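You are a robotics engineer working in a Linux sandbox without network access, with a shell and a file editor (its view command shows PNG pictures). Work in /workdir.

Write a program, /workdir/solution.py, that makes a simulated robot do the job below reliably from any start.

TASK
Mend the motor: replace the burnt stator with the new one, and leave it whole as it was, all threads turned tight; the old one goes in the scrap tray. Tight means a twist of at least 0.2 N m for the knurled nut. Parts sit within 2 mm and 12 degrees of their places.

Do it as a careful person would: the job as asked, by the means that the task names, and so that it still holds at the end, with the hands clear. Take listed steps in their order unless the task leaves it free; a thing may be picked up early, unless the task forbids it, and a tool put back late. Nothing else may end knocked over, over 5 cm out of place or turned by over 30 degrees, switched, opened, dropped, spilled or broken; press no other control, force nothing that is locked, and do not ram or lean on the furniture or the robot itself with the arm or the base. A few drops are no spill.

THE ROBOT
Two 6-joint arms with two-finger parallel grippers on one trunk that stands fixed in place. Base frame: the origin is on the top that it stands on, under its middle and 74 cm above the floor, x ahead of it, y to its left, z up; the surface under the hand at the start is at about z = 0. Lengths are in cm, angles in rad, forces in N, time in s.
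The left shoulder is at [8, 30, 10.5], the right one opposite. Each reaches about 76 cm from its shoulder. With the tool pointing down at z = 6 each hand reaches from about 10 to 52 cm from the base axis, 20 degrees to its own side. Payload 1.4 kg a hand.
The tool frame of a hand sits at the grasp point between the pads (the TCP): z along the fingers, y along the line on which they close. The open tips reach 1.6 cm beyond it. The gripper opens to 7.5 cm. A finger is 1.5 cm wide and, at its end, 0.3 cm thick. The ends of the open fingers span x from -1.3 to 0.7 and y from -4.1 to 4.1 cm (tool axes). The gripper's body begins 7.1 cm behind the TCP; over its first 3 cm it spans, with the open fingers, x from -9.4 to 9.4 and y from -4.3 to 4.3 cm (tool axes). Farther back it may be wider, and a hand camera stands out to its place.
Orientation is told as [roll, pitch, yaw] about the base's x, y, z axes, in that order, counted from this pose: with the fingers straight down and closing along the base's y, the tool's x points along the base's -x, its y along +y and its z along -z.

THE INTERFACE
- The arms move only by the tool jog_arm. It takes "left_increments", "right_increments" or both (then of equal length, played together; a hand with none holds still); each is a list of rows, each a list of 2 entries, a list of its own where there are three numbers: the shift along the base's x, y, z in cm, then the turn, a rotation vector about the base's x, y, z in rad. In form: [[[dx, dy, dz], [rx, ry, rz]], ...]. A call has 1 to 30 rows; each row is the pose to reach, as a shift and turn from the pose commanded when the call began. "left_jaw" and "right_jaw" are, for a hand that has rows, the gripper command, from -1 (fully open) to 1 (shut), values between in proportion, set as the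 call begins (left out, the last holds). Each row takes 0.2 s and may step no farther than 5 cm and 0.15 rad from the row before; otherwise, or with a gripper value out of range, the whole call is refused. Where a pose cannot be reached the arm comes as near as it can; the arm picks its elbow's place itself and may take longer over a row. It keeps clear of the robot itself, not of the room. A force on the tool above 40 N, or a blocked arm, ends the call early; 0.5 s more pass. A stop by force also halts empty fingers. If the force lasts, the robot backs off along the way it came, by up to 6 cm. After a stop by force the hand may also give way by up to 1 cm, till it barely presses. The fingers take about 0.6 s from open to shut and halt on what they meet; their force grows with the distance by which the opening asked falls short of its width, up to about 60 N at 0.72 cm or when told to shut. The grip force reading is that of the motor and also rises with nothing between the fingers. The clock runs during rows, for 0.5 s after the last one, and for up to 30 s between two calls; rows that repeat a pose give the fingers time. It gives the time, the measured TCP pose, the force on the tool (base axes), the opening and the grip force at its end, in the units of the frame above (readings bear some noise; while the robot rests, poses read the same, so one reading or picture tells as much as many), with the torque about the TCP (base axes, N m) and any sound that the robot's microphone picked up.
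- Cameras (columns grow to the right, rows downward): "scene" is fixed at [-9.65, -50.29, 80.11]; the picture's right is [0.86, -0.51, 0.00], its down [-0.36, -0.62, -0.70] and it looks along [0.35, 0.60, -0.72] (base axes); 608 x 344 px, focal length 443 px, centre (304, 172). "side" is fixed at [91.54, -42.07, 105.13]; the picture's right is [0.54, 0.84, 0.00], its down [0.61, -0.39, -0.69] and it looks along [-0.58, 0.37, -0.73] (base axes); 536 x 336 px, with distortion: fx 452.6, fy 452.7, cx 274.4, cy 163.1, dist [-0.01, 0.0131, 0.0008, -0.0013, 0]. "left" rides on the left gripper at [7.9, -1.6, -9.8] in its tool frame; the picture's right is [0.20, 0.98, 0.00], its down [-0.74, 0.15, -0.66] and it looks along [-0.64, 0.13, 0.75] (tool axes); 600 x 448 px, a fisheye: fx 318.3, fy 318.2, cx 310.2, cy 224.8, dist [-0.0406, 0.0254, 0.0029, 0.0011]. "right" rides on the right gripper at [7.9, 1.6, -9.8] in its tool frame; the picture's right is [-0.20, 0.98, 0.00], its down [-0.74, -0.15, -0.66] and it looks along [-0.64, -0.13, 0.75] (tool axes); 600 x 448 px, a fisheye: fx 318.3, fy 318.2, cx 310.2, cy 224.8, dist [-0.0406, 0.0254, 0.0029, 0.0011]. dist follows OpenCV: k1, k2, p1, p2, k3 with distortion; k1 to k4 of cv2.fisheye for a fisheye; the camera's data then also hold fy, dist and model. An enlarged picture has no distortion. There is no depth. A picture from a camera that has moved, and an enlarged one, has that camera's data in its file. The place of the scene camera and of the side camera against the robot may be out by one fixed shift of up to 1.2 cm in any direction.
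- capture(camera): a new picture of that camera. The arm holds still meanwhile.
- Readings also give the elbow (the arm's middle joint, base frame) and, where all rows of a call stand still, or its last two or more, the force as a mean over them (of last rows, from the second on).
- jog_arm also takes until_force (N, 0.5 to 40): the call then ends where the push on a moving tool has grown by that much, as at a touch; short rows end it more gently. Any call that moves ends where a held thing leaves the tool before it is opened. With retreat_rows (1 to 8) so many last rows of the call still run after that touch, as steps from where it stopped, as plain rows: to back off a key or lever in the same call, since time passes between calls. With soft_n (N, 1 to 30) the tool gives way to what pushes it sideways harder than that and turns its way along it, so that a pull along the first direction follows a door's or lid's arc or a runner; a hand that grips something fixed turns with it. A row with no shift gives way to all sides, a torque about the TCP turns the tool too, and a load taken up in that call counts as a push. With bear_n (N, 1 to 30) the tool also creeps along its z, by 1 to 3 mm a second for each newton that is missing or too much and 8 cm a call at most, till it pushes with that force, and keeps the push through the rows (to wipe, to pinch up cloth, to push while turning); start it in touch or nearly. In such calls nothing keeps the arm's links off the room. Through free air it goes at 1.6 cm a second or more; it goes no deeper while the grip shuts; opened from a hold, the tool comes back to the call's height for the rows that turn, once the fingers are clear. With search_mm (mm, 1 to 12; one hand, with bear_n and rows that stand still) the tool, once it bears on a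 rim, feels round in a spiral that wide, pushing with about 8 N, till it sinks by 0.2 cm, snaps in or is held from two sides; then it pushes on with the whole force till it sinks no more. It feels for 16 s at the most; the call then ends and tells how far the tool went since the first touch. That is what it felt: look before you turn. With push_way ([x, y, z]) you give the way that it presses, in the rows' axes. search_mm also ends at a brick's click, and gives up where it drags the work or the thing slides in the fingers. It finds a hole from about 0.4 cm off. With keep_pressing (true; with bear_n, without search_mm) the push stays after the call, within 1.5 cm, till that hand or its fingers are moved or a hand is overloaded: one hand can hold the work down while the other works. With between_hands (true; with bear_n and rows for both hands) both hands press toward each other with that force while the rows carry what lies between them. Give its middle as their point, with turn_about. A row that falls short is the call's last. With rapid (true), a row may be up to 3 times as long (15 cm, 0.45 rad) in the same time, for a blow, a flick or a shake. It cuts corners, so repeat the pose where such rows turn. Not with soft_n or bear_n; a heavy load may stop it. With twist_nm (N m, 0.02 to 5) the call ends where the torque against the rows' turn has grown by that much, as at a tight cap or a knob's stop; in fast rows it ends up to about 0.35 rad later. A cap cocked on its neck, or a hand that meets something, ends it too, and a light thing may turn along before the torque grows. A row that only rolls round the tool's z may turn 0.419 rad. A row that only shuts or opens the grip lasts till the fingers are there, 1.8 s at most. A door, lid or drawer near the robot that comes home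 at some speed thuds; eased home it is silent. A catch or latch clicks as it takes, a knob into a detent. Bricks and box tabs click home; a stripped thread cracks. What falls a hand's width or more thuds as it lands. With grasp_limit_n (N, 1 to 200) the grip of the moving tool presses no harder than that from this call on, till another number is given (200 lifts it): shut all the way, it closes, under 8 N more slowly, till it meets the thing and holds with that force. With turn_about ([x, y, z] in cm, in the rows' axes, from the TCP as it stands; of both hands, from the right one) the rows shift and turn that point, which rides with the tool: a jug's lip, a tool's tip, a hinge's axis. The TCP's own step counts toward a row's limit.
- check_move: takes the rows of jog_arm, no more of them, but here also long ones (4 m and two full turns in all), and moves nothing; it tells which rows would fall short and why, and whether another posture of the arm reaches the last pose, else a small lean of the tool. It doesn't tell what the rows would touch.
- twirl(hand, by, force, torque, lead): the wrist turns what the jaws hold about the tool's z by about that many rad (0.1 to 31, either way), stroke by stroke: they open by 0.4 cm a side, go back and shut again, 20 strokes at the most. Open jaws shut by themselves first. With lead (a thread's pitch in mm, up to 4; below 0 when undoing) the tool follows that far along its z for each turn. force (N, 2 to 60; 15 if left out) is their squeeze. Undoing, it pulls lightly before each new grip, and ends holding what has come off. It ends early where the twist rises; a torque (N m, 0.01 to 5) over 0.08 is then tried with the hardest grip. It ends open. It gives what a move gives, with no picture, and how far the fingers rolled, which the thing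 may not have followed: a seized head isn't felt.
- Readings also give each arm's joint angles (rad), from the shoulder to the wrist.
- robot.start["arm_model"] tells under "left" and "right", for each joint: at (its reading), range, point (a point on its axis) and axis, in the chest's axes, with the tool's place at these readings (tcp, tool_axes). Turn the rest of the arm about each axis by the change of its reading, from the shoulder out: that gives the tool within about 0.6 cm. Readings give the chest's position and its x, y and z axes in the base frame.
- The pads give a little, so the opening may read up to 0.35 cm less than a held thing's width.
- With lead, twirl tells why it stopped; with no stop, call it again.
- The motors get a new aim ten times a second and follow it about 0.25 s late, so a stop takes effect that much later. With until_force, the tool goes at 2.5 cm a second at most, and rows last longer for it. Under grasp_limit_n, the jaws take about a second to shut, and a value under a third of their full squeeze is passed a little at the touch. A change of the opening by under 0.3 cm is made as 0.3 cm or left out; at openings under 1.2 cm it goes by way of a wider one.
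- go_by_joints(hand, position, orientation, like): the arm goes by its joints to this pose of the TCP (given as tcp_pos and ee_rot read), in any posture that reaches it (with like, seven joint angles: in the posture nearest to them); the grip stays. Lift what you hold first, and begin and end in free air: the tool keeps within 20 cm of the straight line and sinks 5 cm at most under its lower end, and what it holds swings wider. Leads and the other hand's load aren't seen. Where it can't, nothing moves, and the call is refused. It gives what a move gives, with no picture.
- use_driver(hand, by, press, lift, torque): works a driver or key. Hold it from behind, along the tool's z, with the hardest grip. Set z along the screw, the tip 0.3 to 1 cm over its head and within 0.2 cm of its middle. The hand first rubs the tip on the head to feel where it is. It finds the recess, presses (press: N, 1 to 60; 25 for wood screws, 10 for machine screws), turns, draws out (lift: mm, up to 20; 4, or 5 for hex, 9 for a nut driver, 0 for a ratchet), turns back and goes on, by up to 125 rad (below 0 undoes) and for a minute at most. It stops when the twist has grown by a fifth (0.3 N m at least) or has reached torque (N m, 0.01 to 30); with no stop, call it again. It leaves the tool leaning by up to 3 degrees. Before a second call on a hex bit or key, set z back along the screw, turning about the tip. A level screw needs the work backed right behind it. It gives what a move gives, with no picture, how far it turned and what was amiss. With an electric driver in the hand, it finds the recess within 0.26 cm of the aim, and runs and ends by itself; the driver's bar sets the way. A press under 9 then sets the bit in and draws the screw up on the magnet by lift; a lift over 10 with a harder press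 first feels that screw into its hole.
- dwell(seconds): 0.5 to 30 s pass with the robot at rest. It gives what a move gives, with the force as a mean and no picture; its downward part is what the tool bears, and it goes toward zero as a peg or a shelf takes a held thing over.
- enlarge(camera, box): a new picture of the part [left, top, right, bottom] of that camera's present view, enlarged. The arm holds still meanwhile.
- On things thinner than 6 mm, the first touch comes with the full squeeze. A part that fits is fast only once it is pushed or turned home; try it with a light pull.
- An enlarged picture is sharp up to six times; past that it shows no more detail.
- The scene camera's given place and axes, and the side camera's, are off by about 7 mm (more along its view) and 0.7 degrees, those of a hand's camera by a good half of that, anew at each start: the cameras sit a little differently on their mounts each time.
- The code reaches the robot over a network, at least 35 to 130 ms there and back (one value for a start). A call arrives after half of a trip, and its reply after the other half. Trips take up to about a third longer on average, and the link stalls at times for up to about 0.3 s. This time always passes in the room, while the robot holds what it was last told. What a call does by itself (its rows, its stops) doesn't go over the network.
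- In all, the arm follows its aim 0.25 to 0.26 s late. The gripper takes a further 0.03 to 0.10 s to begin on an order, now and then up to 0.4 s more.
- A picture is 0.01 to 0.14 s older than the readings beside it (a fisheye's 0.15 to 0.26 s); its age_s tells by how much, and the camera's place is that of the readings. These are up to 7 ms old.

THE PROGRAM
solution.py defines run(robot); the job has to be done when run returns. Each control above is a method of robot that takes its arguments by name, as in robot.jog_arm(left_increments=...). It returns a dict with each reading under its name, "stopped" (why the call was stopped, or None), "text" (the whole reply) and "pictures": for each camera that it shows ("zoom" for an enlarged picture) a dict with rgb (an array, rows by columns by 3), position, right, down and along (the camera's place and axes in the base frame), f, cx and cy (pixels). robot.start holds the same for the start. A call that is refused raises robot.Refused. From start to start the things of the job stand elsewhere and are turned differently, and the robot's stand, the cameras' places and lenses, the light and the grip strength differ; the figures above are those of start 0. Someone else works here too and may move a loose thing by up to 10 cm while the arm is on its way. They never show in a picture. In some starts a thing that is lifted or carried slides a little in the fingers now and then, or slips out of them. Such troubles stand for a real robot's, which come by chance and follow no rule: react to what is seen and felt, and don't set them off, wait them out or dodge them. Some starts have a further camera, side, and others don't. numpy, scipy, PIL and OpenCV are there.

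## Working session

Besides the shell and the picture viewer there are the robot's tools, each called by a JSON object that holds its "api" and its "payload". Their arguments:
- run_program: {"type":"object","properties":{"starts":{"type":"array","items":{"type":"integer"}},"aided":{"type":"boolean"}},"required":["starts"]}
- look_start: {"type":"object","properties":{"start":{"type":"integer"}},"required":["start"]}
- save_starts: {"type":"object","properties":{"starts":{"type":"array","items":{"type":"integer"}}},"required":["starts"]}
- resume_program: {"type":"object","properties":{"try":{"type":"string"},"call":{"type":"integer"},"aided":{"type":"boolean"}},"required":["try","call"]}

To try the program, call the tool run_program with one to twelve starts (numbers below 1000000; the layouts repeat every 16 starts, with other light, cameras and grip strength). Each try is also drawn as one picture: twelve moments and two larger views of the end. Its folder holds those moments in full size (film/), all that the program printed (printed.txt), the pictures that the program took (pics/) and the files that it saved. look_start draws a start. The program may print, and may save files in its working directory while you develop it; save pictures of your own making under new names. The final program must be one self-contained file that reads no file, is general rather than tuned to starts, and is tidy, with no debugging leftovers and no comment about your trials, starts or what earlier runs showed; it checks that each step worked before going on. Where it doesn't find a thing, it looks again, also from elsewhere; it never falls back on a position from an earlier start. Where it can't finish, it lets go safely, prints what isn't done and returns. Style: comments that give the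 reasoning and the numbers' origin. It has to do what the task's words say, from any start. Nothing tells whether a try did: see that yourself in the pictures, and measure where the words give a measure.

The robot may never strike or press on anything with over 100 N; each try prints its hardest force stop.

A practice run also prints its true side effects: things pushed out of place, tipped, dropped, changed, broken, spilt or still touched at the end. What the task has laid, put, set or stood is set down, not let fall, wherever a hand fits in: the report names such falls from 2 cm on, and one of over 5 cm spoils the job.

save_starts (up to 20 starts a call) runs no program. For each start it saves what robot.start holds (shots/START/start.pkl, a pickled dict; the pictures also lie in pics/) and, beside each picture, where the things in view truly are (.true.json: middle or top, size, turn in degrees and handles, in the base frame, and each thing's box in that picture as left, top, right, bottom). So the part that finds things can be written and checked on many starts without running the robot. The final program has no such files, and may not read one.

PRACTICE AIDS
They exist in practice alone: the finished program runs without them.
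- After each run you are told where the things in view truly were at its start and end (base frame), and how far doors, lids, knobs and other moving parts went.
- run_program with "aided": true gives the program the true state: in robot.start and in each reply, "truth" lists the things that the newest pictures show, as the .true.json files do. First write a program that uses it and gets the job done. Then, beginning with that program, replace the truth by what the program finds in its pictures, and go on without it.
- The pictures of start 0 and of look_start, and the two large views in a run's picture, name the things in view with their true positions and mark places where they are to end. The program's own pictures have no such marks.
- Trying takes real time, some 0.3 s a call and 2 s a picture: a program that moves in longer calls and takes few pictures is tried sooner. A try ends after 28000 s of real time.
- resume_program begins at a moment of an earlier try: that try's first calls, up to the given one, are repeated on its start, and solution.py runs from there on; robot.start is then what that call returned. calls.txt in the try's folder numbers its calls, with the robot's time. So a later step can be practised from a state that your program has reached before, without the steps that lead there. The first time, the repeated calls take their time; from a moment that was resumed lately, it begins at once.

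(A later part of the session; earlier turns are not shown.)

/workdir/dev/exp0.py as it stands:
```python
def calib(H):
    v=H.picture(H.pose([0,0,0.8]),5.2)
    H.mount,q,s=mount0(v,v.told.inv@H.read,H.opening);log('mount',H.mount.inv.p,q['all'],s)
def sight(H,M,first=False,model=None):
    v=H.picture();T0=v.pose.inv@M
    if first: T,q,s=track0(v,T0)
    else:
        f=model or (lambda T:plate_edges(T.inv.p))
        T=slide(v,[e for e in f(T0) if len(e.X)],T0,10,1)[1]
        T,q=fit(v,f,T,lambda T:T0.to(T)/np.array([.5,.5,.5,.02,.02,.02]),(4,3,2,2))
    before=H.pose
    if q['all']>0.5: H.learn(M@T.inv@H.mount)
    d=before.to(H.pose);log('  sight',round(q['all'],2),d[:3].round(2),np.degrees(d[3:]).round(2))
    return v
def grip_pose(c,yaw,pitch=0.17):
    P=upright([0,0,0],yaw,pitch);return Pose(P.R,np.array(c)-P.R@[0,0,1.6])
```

View /workdir/pics/a.png

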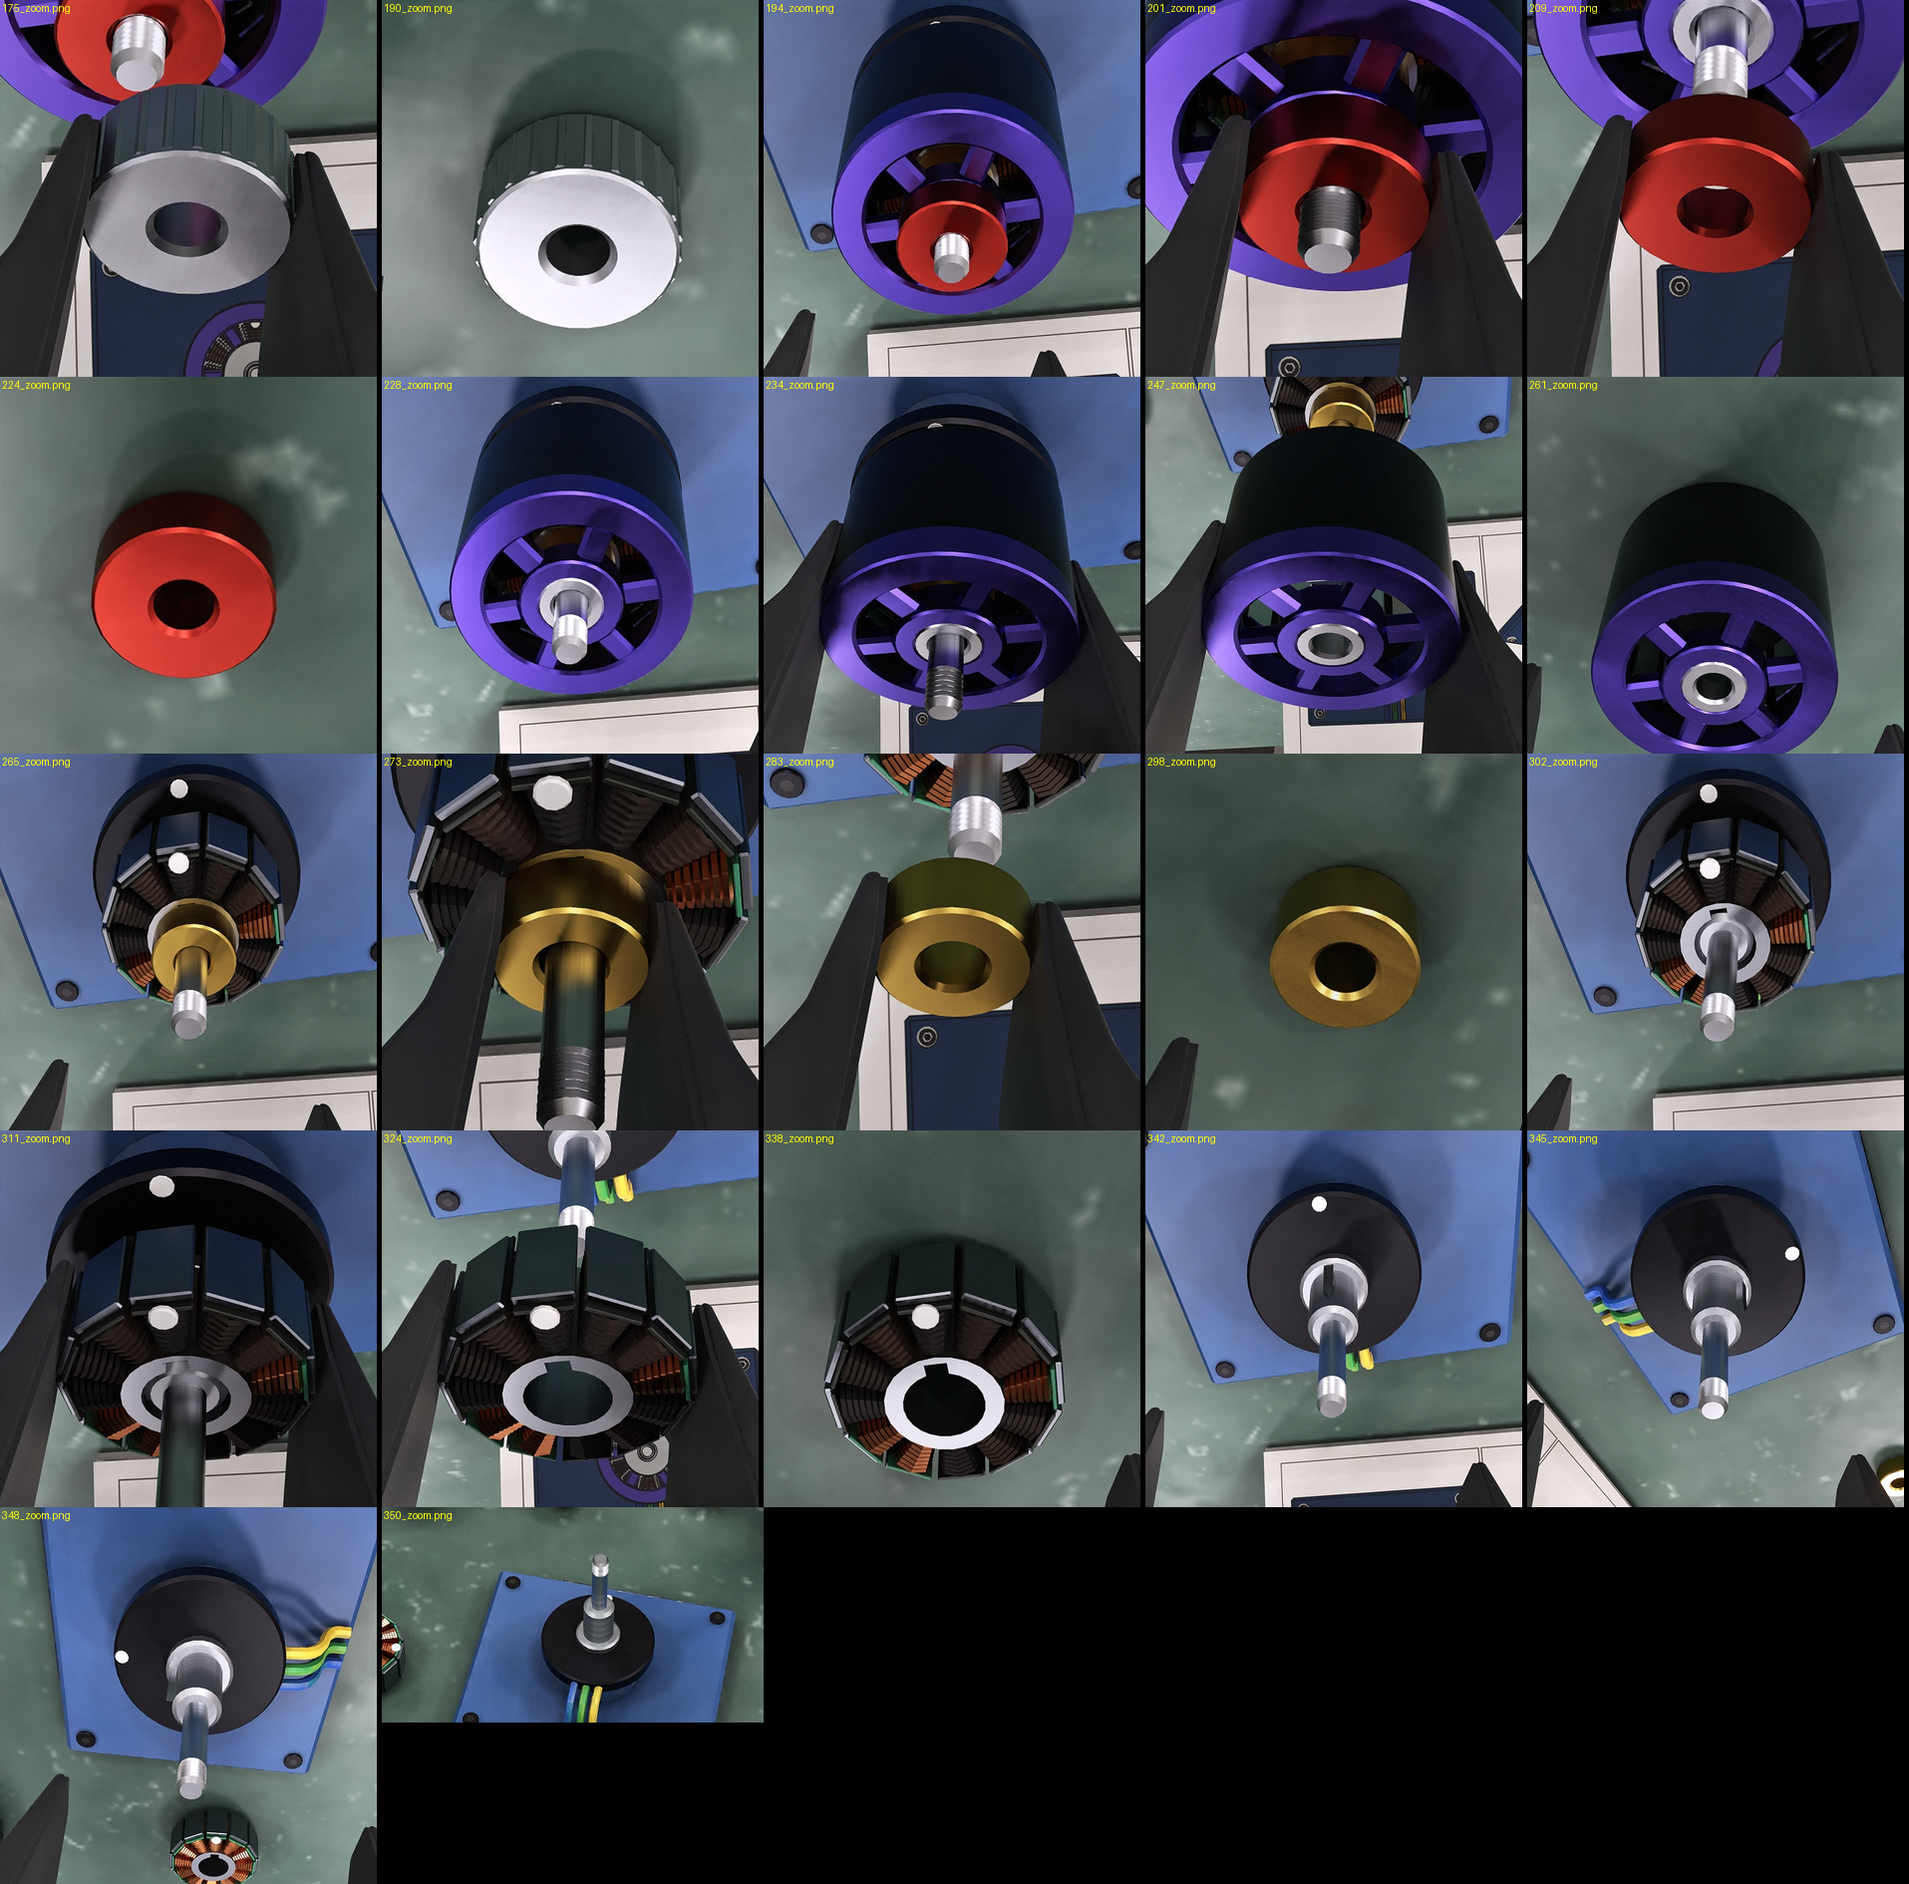

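```bash
cd /workdir && ls && ls dev dev/src && cat dev/b0.sh && cat dev/src/10_geom.py dev/src/20_view.py
```

```text
__pycache__
base0.py
dev
kin.py
mont.py
pics
runs
shots
solution.py
start0
t1.py
vw.py
dev:
an1.py
an2.py
b0.sh
ba1.py
ba2.py
ba3.py
core.py
dbg.py
err.pkl
exp.py
exp0.py
plate0.py
src
t2.py
vw.py

dev/src:
10_geom.py
20_view.py
30_hand.py
cd /workdir; cat dev/src/10_geom.py dev/src/20_view.py dev/src/30_hand.py dev/plate0.py dev/dbg.py dev/exp0.py dev/exp.py > solution.py; python3 -m py_compile solution.py
import cv2
import numpy as np
from scipy.optimize import least_squares
from scipy.spatial.transform import Rotation

UP = np.array([0.0, 0.0, 1.0])
DOWN = np.diag([-1.0, 1.0, -1.0])  # the tool's axes at roll = pitch = yaw = 0


def rot(v):
    return Rotation.from_rotvec(np.asarray(v, float)).as_matrix()


def rotvec(R):
    return Rotation.from_matrix(R).as_rotvec()


def unit(v):
    return v / np.maximum(np.linalg.norm(v, axis=-1, keepdims=True), 1e-12)


def wrap(angle):
    return (angle + np.pi) % (2 * np.pi) - np.pi


def heading(v):
    return np.arctan2(v[1], v[0])


class Pose:
    """A rigid motion; calling it maps points."""

    def __init__(self, R=None, p=(0, 0, 0)):
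        self.R = np.eye(3) if R is None else np.array(R, float)
        self.p = np.array(p, float)

    def __matmul__(self, other):
        return Pose(self.R @ other.R, self.R @ other.p + self.p)

    def __call__(self, X):
        return np.asarray(X, float) @ self.R.T + self.p

    @property
    def inv(self):
        return Pose(self.R.T, -self.R.T @ self.p)

    def moved(self, d):
        """Shifted by d[:3] and turned about its own origin by d[3:]."""
        return Pose(rot(d[3:]) @ self.R, self.p + d[:3])

    def to(self, other):
        """The d for which self.moved(d) is the other pose."""
        return np.r_[other.p - self.p, rotvec(other.R @ self.R.T)]


CHANNELS = {"light": (1 / 3, 1 / 3, 1 / 3), "b": (0, 0, 1), "blue": (0, -1, 1), "red": (1, -1, 0),
            "yellow": (0.5, 0.5, -1), "purple": (0.5, -1, 0.5)}


class View:
    """A picture with its lens and the camera's pose in the base frame."""

    def __init__(self, pic):
        self.rgb = cv2.GaussianBlur(np.asarray(pic["rgb"], np.float32), (0, 0), 0.7)
        self.h, self.w = self.rgb.shape[:2]
        axes = np.column_stack([pic["right"], pic["down"], pic["along"]])
        self.pose = Pose(Rotation.from_matrix(axes).as_matrix(), pic["position"])
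        self.f = np.array([pic["f"], pic.get("fy", pic["f"])], float)
        self.c = np.array([pic["cx"], pic["cy"]], float) - 0.5
        # The radial distortion of a fixed camera is under a pixel; only a fisheye's matters.
        self.k = np.array(pic["dist"], float) if pic.get("model") == "fisheye" else None
        self.mixes = {"rgb": self.rgb}

    def channel(self, name):
        if name not in self.mixes:
            self.mixes[name] = self.rgb @ np.array(CHANNELS[name], np.float32)
        return self.mixes[name]

    def stretch(self, angle):
        k, a = self.k, angle * angle
        return 1 + a * (k[0] + a * (k[1] + a * (k[2] + a * k[3])))

    def pix(self, X):
        """Pixels of points given in the camera's frame."""
        if self.k is None:
            return X[..., :2] / np.maximum(X[..., 2:], 1e-3) * self.f + self.c
        r = np.maximum(np.hypot(X[..., 0], X[..., 1]), 1e-9)
        angle = np.arctan2(r, X[..., 2])
        return X[..., :2] * (angle * self.stretch(angle) / r)[..., None] * self.f + self.c

    def rays(self, uv):
        """Unit rays of pixels, in the camera's frame."""
        xy = (np.asarray(uv, float) - self.c) / self.f
        if self.k is None:
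            return unit(np.concatenate([xy, np.ones_like(xy[..., :1])], -1))
        angle = r = np.maximum(np.linalg.norm(xy, axis=-1), 1e-9)
        for _ in range(8):
            angle = r / self.stretch(angle)
        return np.concatenate([xy * (np.sin(angle) / r)[..., None], np.cos(angle)[..., None]], -1)

    def inside(self, uv, margin=3):
        return ((uv > margin) & (uv < np.array([self.w, self.h]) - 1 - margin)).all(-1)


def sample(image, uv):
    uv = uv.astype(np.float32)
    return cv2.remap(image, uv[..., 0], uv[..., 1], cv2.INTER_LINEAR, borderMode=cv2.BORDER_REPLICATE)


class Edge:
    """Points X with tangents D on a thing's outline. Seen from the camera the tangents run
    anticlockwise round it; sign tells whether the channel rises (+1) or falls (-1) outward."""

    def __init__(self, curve, channel="rgb", sign=0, name=""):
        self.X, self.D = curve
        self.channel, self.sign, self.name = channel, sign, name

    def without(self, mask):
        return Edge((self.X[~mask], self.D[~mask]), self.channel, self.sign, self.name)

    def project(self, view, T):
        uv = view.pix(T(self.X))
        t = unit(view.pix(T(self.X + 0.01 * self.D)) - uv)
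        return uv, np.c_[-t[:, 1], t[:, 0]]


def arc(r, z, n=48, mid=0.0, half=np.pi, centre=(0, 0)):
    a = mid + half * (2 * (np.arange(n) + 0.5) / n - 1)
    return (np.c_[centre[0] + r * np.cos(a), centre[1] + r * np.sin(a), np.full(n, float(z))],
            np.c_[-np.sin(a), np.cos(a), np.zeros(n)])


def line(a, b, n=16):
    a, b = np.array(a, float), np.array(b, float)
    return a + ((np.arange(n) + 0.5) / n)[:, None] * (b - a), np.tile(unit(b - a), (n, 1))


def behind(X, eye, r, z0, z1):
    """Which points an upright cylinder on the z axis hides from the eye."""
    d = eye - X
    dz = np.where(np.abs(d[:, 2]) < 1e-6, 1e-6, d[:, 2])
    ta, tb = (z0 - X[:, 2]) / dz, (z1 - X[:, 2]) / dz
    lo, hi = np.maximum(np.minimum(ta, tb), 0), np.minimum(np.maximum(ta, tb), 1)
    t = np.clip(-(X[:, :2] * d[:, :2]).sum(1) / np.maximum((d[:, :2] ** 2).sum(1), 1e-9), lo, hi)
    return (hi > lo) & (np.linalg.norm(X[:, :2] + t[:, None] * d[:, :2], axis=1) < r)


def snap(view, edge, uv, normal, reach):
    """Offset along each normal to the best step in the edge's channel, and that step's height."""
    s = np.arange(-reach - 1, reach + 1.01, 0.5)
    profile = sample(view.channel(edge.channel), uv[:, None] + s[None, :, None] * normal[:, None])
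    d = profile[:, 2:] - profile[:, :-2]
    d = np.linalg.norm(d, axis=2) / np.sqrt(3) if d.ndim == 3 else d * edge.sign if edge.sign else np.abs(d)
    s = s[1:-1]
    peak = (d[:, 1:-1] >= d[:, :-2]) & (d[:, 1:-1] > d[:, 2:])
    score = np.where(peak, d[:, 1:-1], 0) * np.exp(-0.5 * (s[1:-1] / reach) ** 2)
    rows, i = np.arange(len(uv)), score.argmax(1) + 1
    a, b, c = d[rows, i - 1], d[rows, i], d[rows, i + 1]
    return s[i] + np.clip(0.25 * (a - c) / np.minimum(a - 2 * b + c, -1e-9), -0.5, 0.5), score.max(1)


def slopes(view, channel, signed, blur):
    """Gradient directions, weighted 0..1 by strength; as doubled angles where the sign is open."""
    key = (channel, signed, blur)
    if key not in view.mixes:
        image = view.channel(channel)
        image = cv2.GaussianBlur(image, (0, 0), blur if signed else 1.0)
        gx, gy = cv2.Sobel(image, -1, 1, 0, scale=1 / 8), cv2.Sobel(image, -1, 0, 1, scale=1 / 8)
        if signed:
            field = np.dstack([gx, gy]) / (np.hypot(gx, gy) + 3 / blur)[..., None]
        else:
            tensor = [np.atleast_3d(m).mean(2) for m in (gx * gx - gy * gy, 2 * gx * gy, gx * gx + gy * gy)]
            tensor = cv2.GaussianBlur(np.dstack(tensor), (0, 0), blur)
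            field = tensor[..., :2] / (tensor[..., 2:] + 4 / blur)
        view.mixes[key] = field.astype(np.float32)
    return view.mixes[key]


def slide(view, edges, T, span, blur=2):
    """Slide a projected outline over the picture by up to span pixels. Gives the best match
    (0..1) and the pose swung about the camera so that it lies there."""
    steps = np.arange(-(span // blur), span // blur + 1) * blur
    total, count = np.zeros((len(steps), len(steps)), np.float32), 0
    for edge in edges:
        uv, n = edge.project(view, T)
        field = slopes(view, edge.channel, bool(edge.sign), blur)
        n = n * edge.sign if edge.sign else np.c_[n[:, 0] ** 2 - n[:, 1] ** 2, 2 * n[:, 0] * n[:, 1]]
        for (u, v), way in zip(np.rint(uv).astype(int), n.astype(np.float32)):
            cols, rows = u + steps, v + steps
            ci, ri = np.flatnonzero((cols >= 0) & (cols < view.w)), np.flatnonzero((rows >= 0) & (rows < view.h))
            if len(ci) and len(ri):
                patch = field[rows[ri[0]]:rows[ri[-1]] + 1:blur, cols[ci[0]]:cols[ci[-1]] + 1:blur]
                total[ri[0]:ri[-1] + 1, ci[0]:ci[-1] + 1] += patch @ way
        count += len(uv)
    row, col = np.unravel_index(total.argmax(), total.shape)
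    middle = np.mean([view.pix(T(e.X)).mean(0) for e in edges], axis=0)
    a, b = view.rays(middle), view.rays(middle + [steps[col], steps[row]])
    return total.max() / count, Pose(rot(np.cross(a, b))) @ T


def fit(view, outline, T, prior, reaches=(5, 3, 2, 2)):
    """Refine a thing's pose T in the camera's frame until its outline lies on the picture's edges.
    outline(T) gives the visible edges and prior(T) the departures from what is known otherwise,
    in standard deviations. Gives the pose and the share of each edge's points that agree."""
    for reach in reaches:
        edges = [e for e in outline(T) if len(e.X)]
        if not edges:
            return T, {"all": 0.0}
        X = np.vstack([e.X for e in edges])
        goal, normal, valid = [], [], []
        for edge in edges:
            uv, n = edge.project(view, T)
            offset, height = snap(view, edge, uv, n, reach)
            goal.append(uv + offset[:, None] * n)
            normal.append(n)
            valid.append(view.inside(uv) & (height > 2.5))
        goal, normal, valid = np.vstack(goal), np.vstack(normal), np.concatenate(valid)

        def misses(P):
            # Neighbouring points err alike, so each counts as if it were good to 1.2 pixels only.
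            return np.r_[((view.pix(P(X)) - goal) * normal).sum(1) / 1.2, prior(P)]

        for _ in range(4):
            r = misses(T)
            J = np.column_stack([(misses(T.moved(d)) - r) / 1e-4 for d in 1e-4 * np.eye(6)])
            w = np.ones(len(r))
            w[:len(X)] = valid / (1 + (r[:len(X)] / (0.2 * reach)) ** 2)
            T = T.moved(np.linalg.solve(J.T @ (w[:, None] * J) + 1e-3 * np.eye(6), -J.T @ (w * r)))
    agree = valid & (np.abs(misses(T)[:len(X)]) < 0.9)
    names = np.concatenate([[e.name] * len(e.X) for e in edges])
    return T, {"all": agree.mean(), **{name: agree[names == name].mean() for name in set(names) if name}}
```

```bash
cd /workdir && cat dev/src/30_hand.py dev/plate0.py dev/dbg.py dev/exp0.py dev/exp.py
```

```text
class Hand:
    """One arm. Poses given to it and read from it are true ones: the difference to the motors'
    readings is learnt from pictures of the motor's plate."""

    def __init__(self, robot, side):
        self.robot, self.side = robot, side
        model, chest = robot.start["arm_model"][side], np.array(robot.start["chest position"])
        real = [i for i, axis in enumerate(model["axis"]) if any(axis)]
        self.points, self.axes = np.array(model["point"])[real] + chest, unit(np.array(model["axis"])[real])
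        self.at, self.limits = np.array(model["at"])[real], np.array(model["range"])[real]
        self.home = Pose(np.array(model["tool_axes"]).T, model["tcp"] + chest)
        self.real, self.base = real, self.points[0] * [1, 1, 0]
        self.take(robot.start)
        self.lens = View(robot.start["pictures"][side])
        self.mount = self.lens.pose.inv @ self.read  # the tool in the camera's frame
        # Shift and turn from the read pose to the true one. Gravity bends the arm in its own
        # plane, so in axes that swing with that plane they stay the same within 2 mm and 0.5 deg.
        self.error = np.zeros(6)

    def take(self, reply):
        self.reply = reply
        self.read = Pose(Rotation.from_euler("xyz", reply[self.side + "_ee_rot"]).as_matrix() @ DOWN,
                         reply[self.side + "_tcp_pos"])
        self.opening = reply[self.side + "_opening"]
        self.joints = np.array(reply[self.side + "_joint angles"])[self.real]

    def bearing(self, p):
        return heading(p - self.base)

    def plane(self, p):
        return np.kron(np.eye(2), rot(UP * self.bearing(p)))

    @property
    def pose(self):
        return self.read.moved(self.plane(self.read.p) @ self.error)

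    def as_read(self, pose):
        return pose.moved(-self.plane(pose.p) @ self.error)

    def learn(self, pose):
        self.error = self.plane(self.read.p).T @ self.read.to(pose)

    def kinematics(self, q):
        """Tool pose and Jacobian at joint angles q."""
        chain, points, axes = Pose(), [], []
        for point, axis, turn in zip(self.points, self.axes, q - self.at):
            points.append(chain(point))
            axes.append(chain.R @ axis)
            R = rot(axis * turn)
            chain = chain @ Pose(R, point - R @ point)
        tool = chain @ self.home
        return tool, np.vstack([np.cross(axes, tool.p - points).T, np.transpose(axes)])

    def slack(self, pose):
        """How far (rad) the joints stay from their ends and the elbow from stretching; < 0: out of reach."""
        goal, q = self.as_read(pose), self.at.copy()
        q[0] += self.axes[0][2] * (self.bearing(goal.p) - self.bearing(self.home.p))
        scale = np.array([1, 1, 1, 20, 20, 20.0])
        for _ in range(30):
            tool, J = self.kinematics(q)
            miss, J = tool.to(goal) * scale, J * scale[:, None]
            if np.linalg.norm(miss) < 0.02:
                return min((q - self.limits[:, 0]).min(), (self.limits[:, 1] - q).min(), q[2] - 0.45)
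            step = np.linalg.solve(J.T @ J + 0.5 * np.eye(6), J.T @ miss)
            q = q + step * min(1, 0.5 / np.abs(step).max())
        return -1.0

    def jog(self, rows, **options):
        if "opening" in options:
            options[self.side + "_jaw"] = float(np.clip(1 - options.pop("opening") / 3.75, -1, 1))
        rows = [[[float(v) for v in row[:3]], [float(v) for v in row[3:]]] for row in rows]
        self.take(self.robot.jog_arm(**{self.side + "_increments": rows}, **options))
        return self.reply

    def follow(self, poses, start=None, step=3.0, turn=0.14, hold=0, **options):
        """Pass through true poses. Rows count from the last command, so whatever the arm lags
        behind that is carried along, unless start says where the last command was aimed."""
        start = self.as_read(start) if start else self.read
        path = [start]
        for goal in map(self.as_read, poses):
            first, d = path[-1], path[-1].to(goal)
            n = int(np.ceil(max(np.linalg.norm(d[:3]) / step, np.linalg.norm(d[3:]) / turn, 1e-6)))
            path += [first.moved(d * (i + 1) / n) for i in range(n)]
        path += [path[-1]] * hold
        for i in range(0, len(path) - 1, 30):
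            self.jog([path[i].to(p) for p in path[i + 1:i + 31]], **options)
            if self.reply["stopped"]:
                break
        return self.reply["stopped"]

    def settle(self, goal, within=0.1, tries=5, **options):
        """Joint friction leaves the tool up to 3 mm short, so the rest is asked for again."""
        for _ in range(tries):
            miss = self.pose.to(goal)
            if np.linalg.norm(miss[:3]) < within and np.linalg.norm(miss[3:]) < within / 10:
                return True
            self.follow([goal], **options)
        return False

    def jaws(self, opening, force=None):
        options = {} if force is None else {"grasp_limit_n": float(force)}
        self.jog([np.zeros(6)] * 2, opening=opening, **options)

    def picture(self, about=None, radius=0.0):
        """A picture of the hand's camera, enlarged round a ball if one is given."""
        camera = self.pose @ self.mount.inv
        if about is None:
            view = View(self.robot.capture(camera=self.side)["pictures"][self.side])
        else:
            centre = camera.inv(about)
            half = np.clip(self.lens.f[0] * radius / np.linalg.norm(centre), 40, 200)
            size = np.array([self.lens.w, self.lens.h])
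            u, v = np.clip(self.lens.pix(centre), half, size - half)
            box = [int(u - half), int(v - half), int(u + half), int(v + half)]
            view = View(self.robot.enlarge(camera=self.side, box=box)["pictures"]["zoom"])
        view.told, view.pose = view.pose, camera
        return view

def plate_edges(eye):
    edges = []
    for sx in (-1, 1):
        for sy in (-1, 1):
            edges.append(Edge(arc(0.42, 1.3, 12, centre=(4.6 * sx, 5.6 * sy)), "b", 1, "screws"))
    for n, half, length in (((1, 0, 0), 5.5, 6.5), ((0, 1, 0), 6.5, 5.5), ((-1, 0, 0), 5.5, 6.5), ((0, -1, 0), 6.5, 5.5)):
        n = np.array(n, float); t = np.cross(UP, n) * (length - 0.5)
        out, z = max([(half - 0.15, 1.2), (half, 1.05), (half, 0.15)], key=lambda c: (c[0] - eye @ n) / (eye[2] - c[1]))
        if z > 1:
            edges.append(Edge(line(n * out - t + UP * z, n * out + t + UP * z, 24), "blue", -1, "sides"))
    return [e.without(behind(e.X, eye, 3.0, 1.2, 8.4)|behind(e.X, eye, 1.5, 1.2, 10.6)) for e in edges]
def motor0(T):
    eye=T.inv.p;az=heading(eye)
    return plate_edges(eye)+[Edge(arc(1.384,10.49,24,az+np.pi,1.4),name='nut'),Edge(arc(2.176,8.35,24,az,1.2),'light',1,'bell')]
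def track0(v,T0,span=60):
    H=[Pose(T0.R@rot([0,0,y]),T0.p*s) for s in (0.94,0.97,1,1.03,1.06) for y in np.arange(-0.12,0.121,0.04)]
    H=sorted((slide(v,[e for e in plate_edges(T.inv.p) if len(e.X)],T,span) for T in H),key=lambda r:-r[0])[:4]
    pr=lambda T:T0.to(T)/np.array([3,3,3,.15,.15,.15]);out=[]
    for s,T in H:
        T,q=fit(v,lambda T:plate_edges(T.inv.p),T,pr,(8,6,4,3))
        T,q=fit(v,motor0,T,pr,(4,3,2,2));out.append((T,q,s))
    return max(out,key=lambda r:r[1]['all'])
def finger_edges(opening, eye):
    edges = []
    for s in (-1, 1):
        a, b = (0.60, s * (opening / 2 + 0.562), 0.07), (0.585, s * (opening / 2 + 0.367), 1.22)
        edges.append(Edge(line(b, a) if s < 0 else line(a, b), "light", 1))
        c = np.array([0.50, s * (opening / 2 + 0.176), 1.445])
        w = unit(c - eye); side = unit(np.array([0, 1.0, 0]) - w * w[1]); tip = np.cross(side, w); tip *= np.sign(tip[2])
        a = s * np.linspace(-0.2, 0.9, 8)[:, None]
        edges.append(Edge((c + 0.16 * (np.cos(a) * tip + np.sin(a) * side), np.sin(a) * tip - np.cos(a) * side), "light", 1, "tips"))
    return edges
def mount0(v,T0,opening):
    best=max((slide(v,finger_edges(opening,T.inv.p),T,80) for T in [Pose(T0.R,T0.p*s) for s in np.arange(0.91,1.095,0.01)]),key=lambda r:r[0])
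    T=Pose(T0.R,best[1]([0,0,1.4])-T0.R@[0,0,1.4])
    return fit(v,lambda T:finger_edges(opening,T.inv.p),T,lambda T:T0.to(T)/np.array([.5,.5,.5,.006,.006,.006]),(8,5,3,2,2))+(best[0],)

import pickle as _pk
np.set_printoptions(suppress=True,linewidth=200,precision=3)
def log(*a):
    with open('log.txt','a') as f: print(*a,file=f)
def truth(r,name):
    for t in r.get('truth',[]):
        if name in t['name']: return t
def tt(r,name):
    t=truth(r,name)
    return f"{name} {t['centre']} y{t['yaw']} t{t['tilt']}" if t else ''
def show(h,tag=''):
    r=h.reply;s=h.side;P=h.pose
    log(tag,r['clock'],P.p.round(2),np.degrees(Rotation.from_matrix(P.R@DOWN).as_euler('xyz')).round(1),'F',r[s+'_force'],'T',r[s+'_wrist_torque'],'o',r[s+'_opening'],r[s+'_gripper_force'],r['stopped'] or '',[(k,v) for k,v in r.items() if 'reach' in k or 'sound' in k or 'hear' in k] or '')
def upright(p,yaw,pitch=0.17): return Pose(rot([0,0,yaw])@rot([0,-pitch,0])@DOWN,p)
def calib(H):
    v=H.picture(H.pose([0,0,0.8]),5.2)
    H.mount,q,s=mount0(v,v.told.inv@H.read,H.opening);log('mount',H.mount.inv.p,q['all'],s)
def sight(H,M,first=False,model=None):
    v=H.picture();T0=v.pose.inv@M
    if first: T,q,s=track0(v,T0)
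    else:
        f=model or (lambda T:plate_edges(T.inv.p))
        T=slide(v,[e for e in f(T0) if len(e.X)],T0,10,1)[1]
        T,q=fit(v,f,T,lambda T:T0.to(T)/np.array([.5,.5,.5,.02,.02,.02]),(4,3,2,2))
    before=H.pose
    if q['all']>0.5: H.learn(M@T.inv@H.mount)
    d=before.to(H.pose);log('  sight',round(q['all'],2),d[:3].round(2),np.degrees(d[3:]).round(2))
    return v
def grip_pose(c,yaw,pitch=0.17):
    P=upright([0,0,0],yaw,pitch);return Pose(P.R,np.array(c)-P.R@[0,0,1.6])
def run(robot):
    L=Hand(robot,'left');t=truth(robot.start,'nut');M=Pose(rot([0,0,np.radians(t['yaw']+90)]),[*t['centre'][:2],0])
    az=L.bearing(M.p);D=[]
    def rec(tag,about=None,rad=0,name=''):
        L.picture(about,rad) if about is not None else None
        D.append((tag,L.pose.R,L.pose.p,L.opening))
    def sc(name):
        r=robot.capture(camera='scene');log('   ',tt(r,name))
    L.follow([upright([24,32,14],0.5)],hold=1);calib(L)
    L.follow([grip_pose(M.p+[0,0,13],az)]);sight(L,M,True)
    L.settle(grip_pose(M.p+[0,0,12.5],az));sight(L,M)
    A=1.5;y0=az
    L.follow([grip_pose(M.p+[0,0,12.5],y0-A)],opening=4.4)
    z=9.38
    for k in range(20):
        G=grip_pose(M.p+[0,0,z],y0-A)
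        L.settle(G,0.2,2,step=1);sight(L,M);L.settle(G,0.1,3)
        L.jaws(0,25);show(L,'shut')
        L.follow([grip_pose(M.p+[0,0,z+0.02*a],y0-A+a) for a in np.arange(1,23)/22*2*A],start=G);show(L,'turned')
        z+=0.06;z0=L.pose.p[2]
        if k>=4:
            L.jog([[0,0,0.35,0,0,0],[0,0,0.7,0,0,0],[0,0,0.7,0,0,0]]);show(L,'pull');sc('nut')
            if L.pose.p[2]-z0>0.3: break
            L.jog([[0,0,-0.7,0,0,0]])
        L.jaws(4.4)
        L.follow([grip_pose(M.p+[0,0,z],y0+A-a) for a in np.arange(1,23)/22*2*A])
    def up(z,yaw):
        P=L.pose;tip=P([0,0,1.6]);L.follow([Pose(P.R,P.p+[0,0,z-tip[2]])],step=0.7);show(L,'up')
        L.follow([grip_pose(M.p+[0,0,z],yaw)])
    def park(name,xy,h,z,wide):
        sight(L,M);rec('held '+name,L.pose([0,0,1]),max(2.4,wide*0.75));sc(name)
        p=np.array([*xy,0]);yaw=L.bearing(p)
        L.follow([grip_pose(p+[0,0,z],yaw),grip_pose(p+[0,0,h+1.5],yaw)]);L.settle(grip_pose(p+[0,0,h+1.0],yaw),0.15,2)
        for dz in (0.5,0.2,0,-0.2,-0.4):
            L.jog([[0,0,-(0.5 if dz==0.5 else 0.3 if dz==0.2 else 0.2),0,0,0]]);show(L,f'down {h+dz+1.576:.2f}')
        L.jog([[0,0,0.3,0,0,0]]);L.jaws(min(7.5,wide+2));L.follow([grip_pose(p+[0,0,h+4.5],yaw)],step=1.5);sc(name)
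        L.picture();rec('table '+name,p+[0,0,0.6],max(2.5,wide*0.8))
        L.follow([grip_pose(p+[0,0,12.5],yaw)])
    up(12,az);park('nut',(23,14),0.18,12,2.7)
    for name,tips,bottom,wide,xy,lift in(('collar',8.5,8.3,2.5,(21,22),11.5),('bell',5.6,4.0,5.7,(24,31),12.8),('spacer',6.7,6.5,2.0,(33,33),11.5),('burnt',4.7,4.3,4.5,(24,6),11.7)):
        L.follow([grip_pose(M.p+[0,0,12.5],az)],opening=min(7.5,wide+2));sight(L,M)
        rec('shaft '+name,M.p+[0,0,7.5],4.2)
        G=grip_pose(M.p+[0,0,tips],az)
        L.settle(G.moved([0,0,1,0,0,0]),0.2,2,step=1.5);sight(L,M);L.settle(G,0.08,4);L.jaws(0,20);show(L,'shut '+name)
        rec('gripped '+name,L.pose([0,0,1]),max(2.4,wide*0.75))
        for zz in np.arange(tips+0.5,lift+0.1,0.8):
            L.follow([grip_pose(M.p+[0,0,zz],az)]);show(L,'lift')
        L.follow([grip_pose(M.p+[0,0,lift],az)])
        park(name,xy,tips-bottom,lift,wide)
    for yaw,pit in((0,0.17),(1.3,0.17),(-1.3,0.17)):
        L.follow([grip_pose(M.p+[0,0,11.5],az+yaw,pit)],opening=7.5);sight(L,M);rec('bare',M.p+[0,0,7],5)
    s=View(robot.start['pictures']['scene']);u=s.pix(s.pose.inv(M.p+[0,0,5]))
    L.follow([upright([24,32,14],0.5)])
    robot.enlarge(camera='scene',box=[int(u[0]-45),int(u[1]-28),int(u[0]+45),int(u[1]+28)])
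    _pk.dump((D,L.mount.R,L.mount.p),open('data.pkl','wb'))
```

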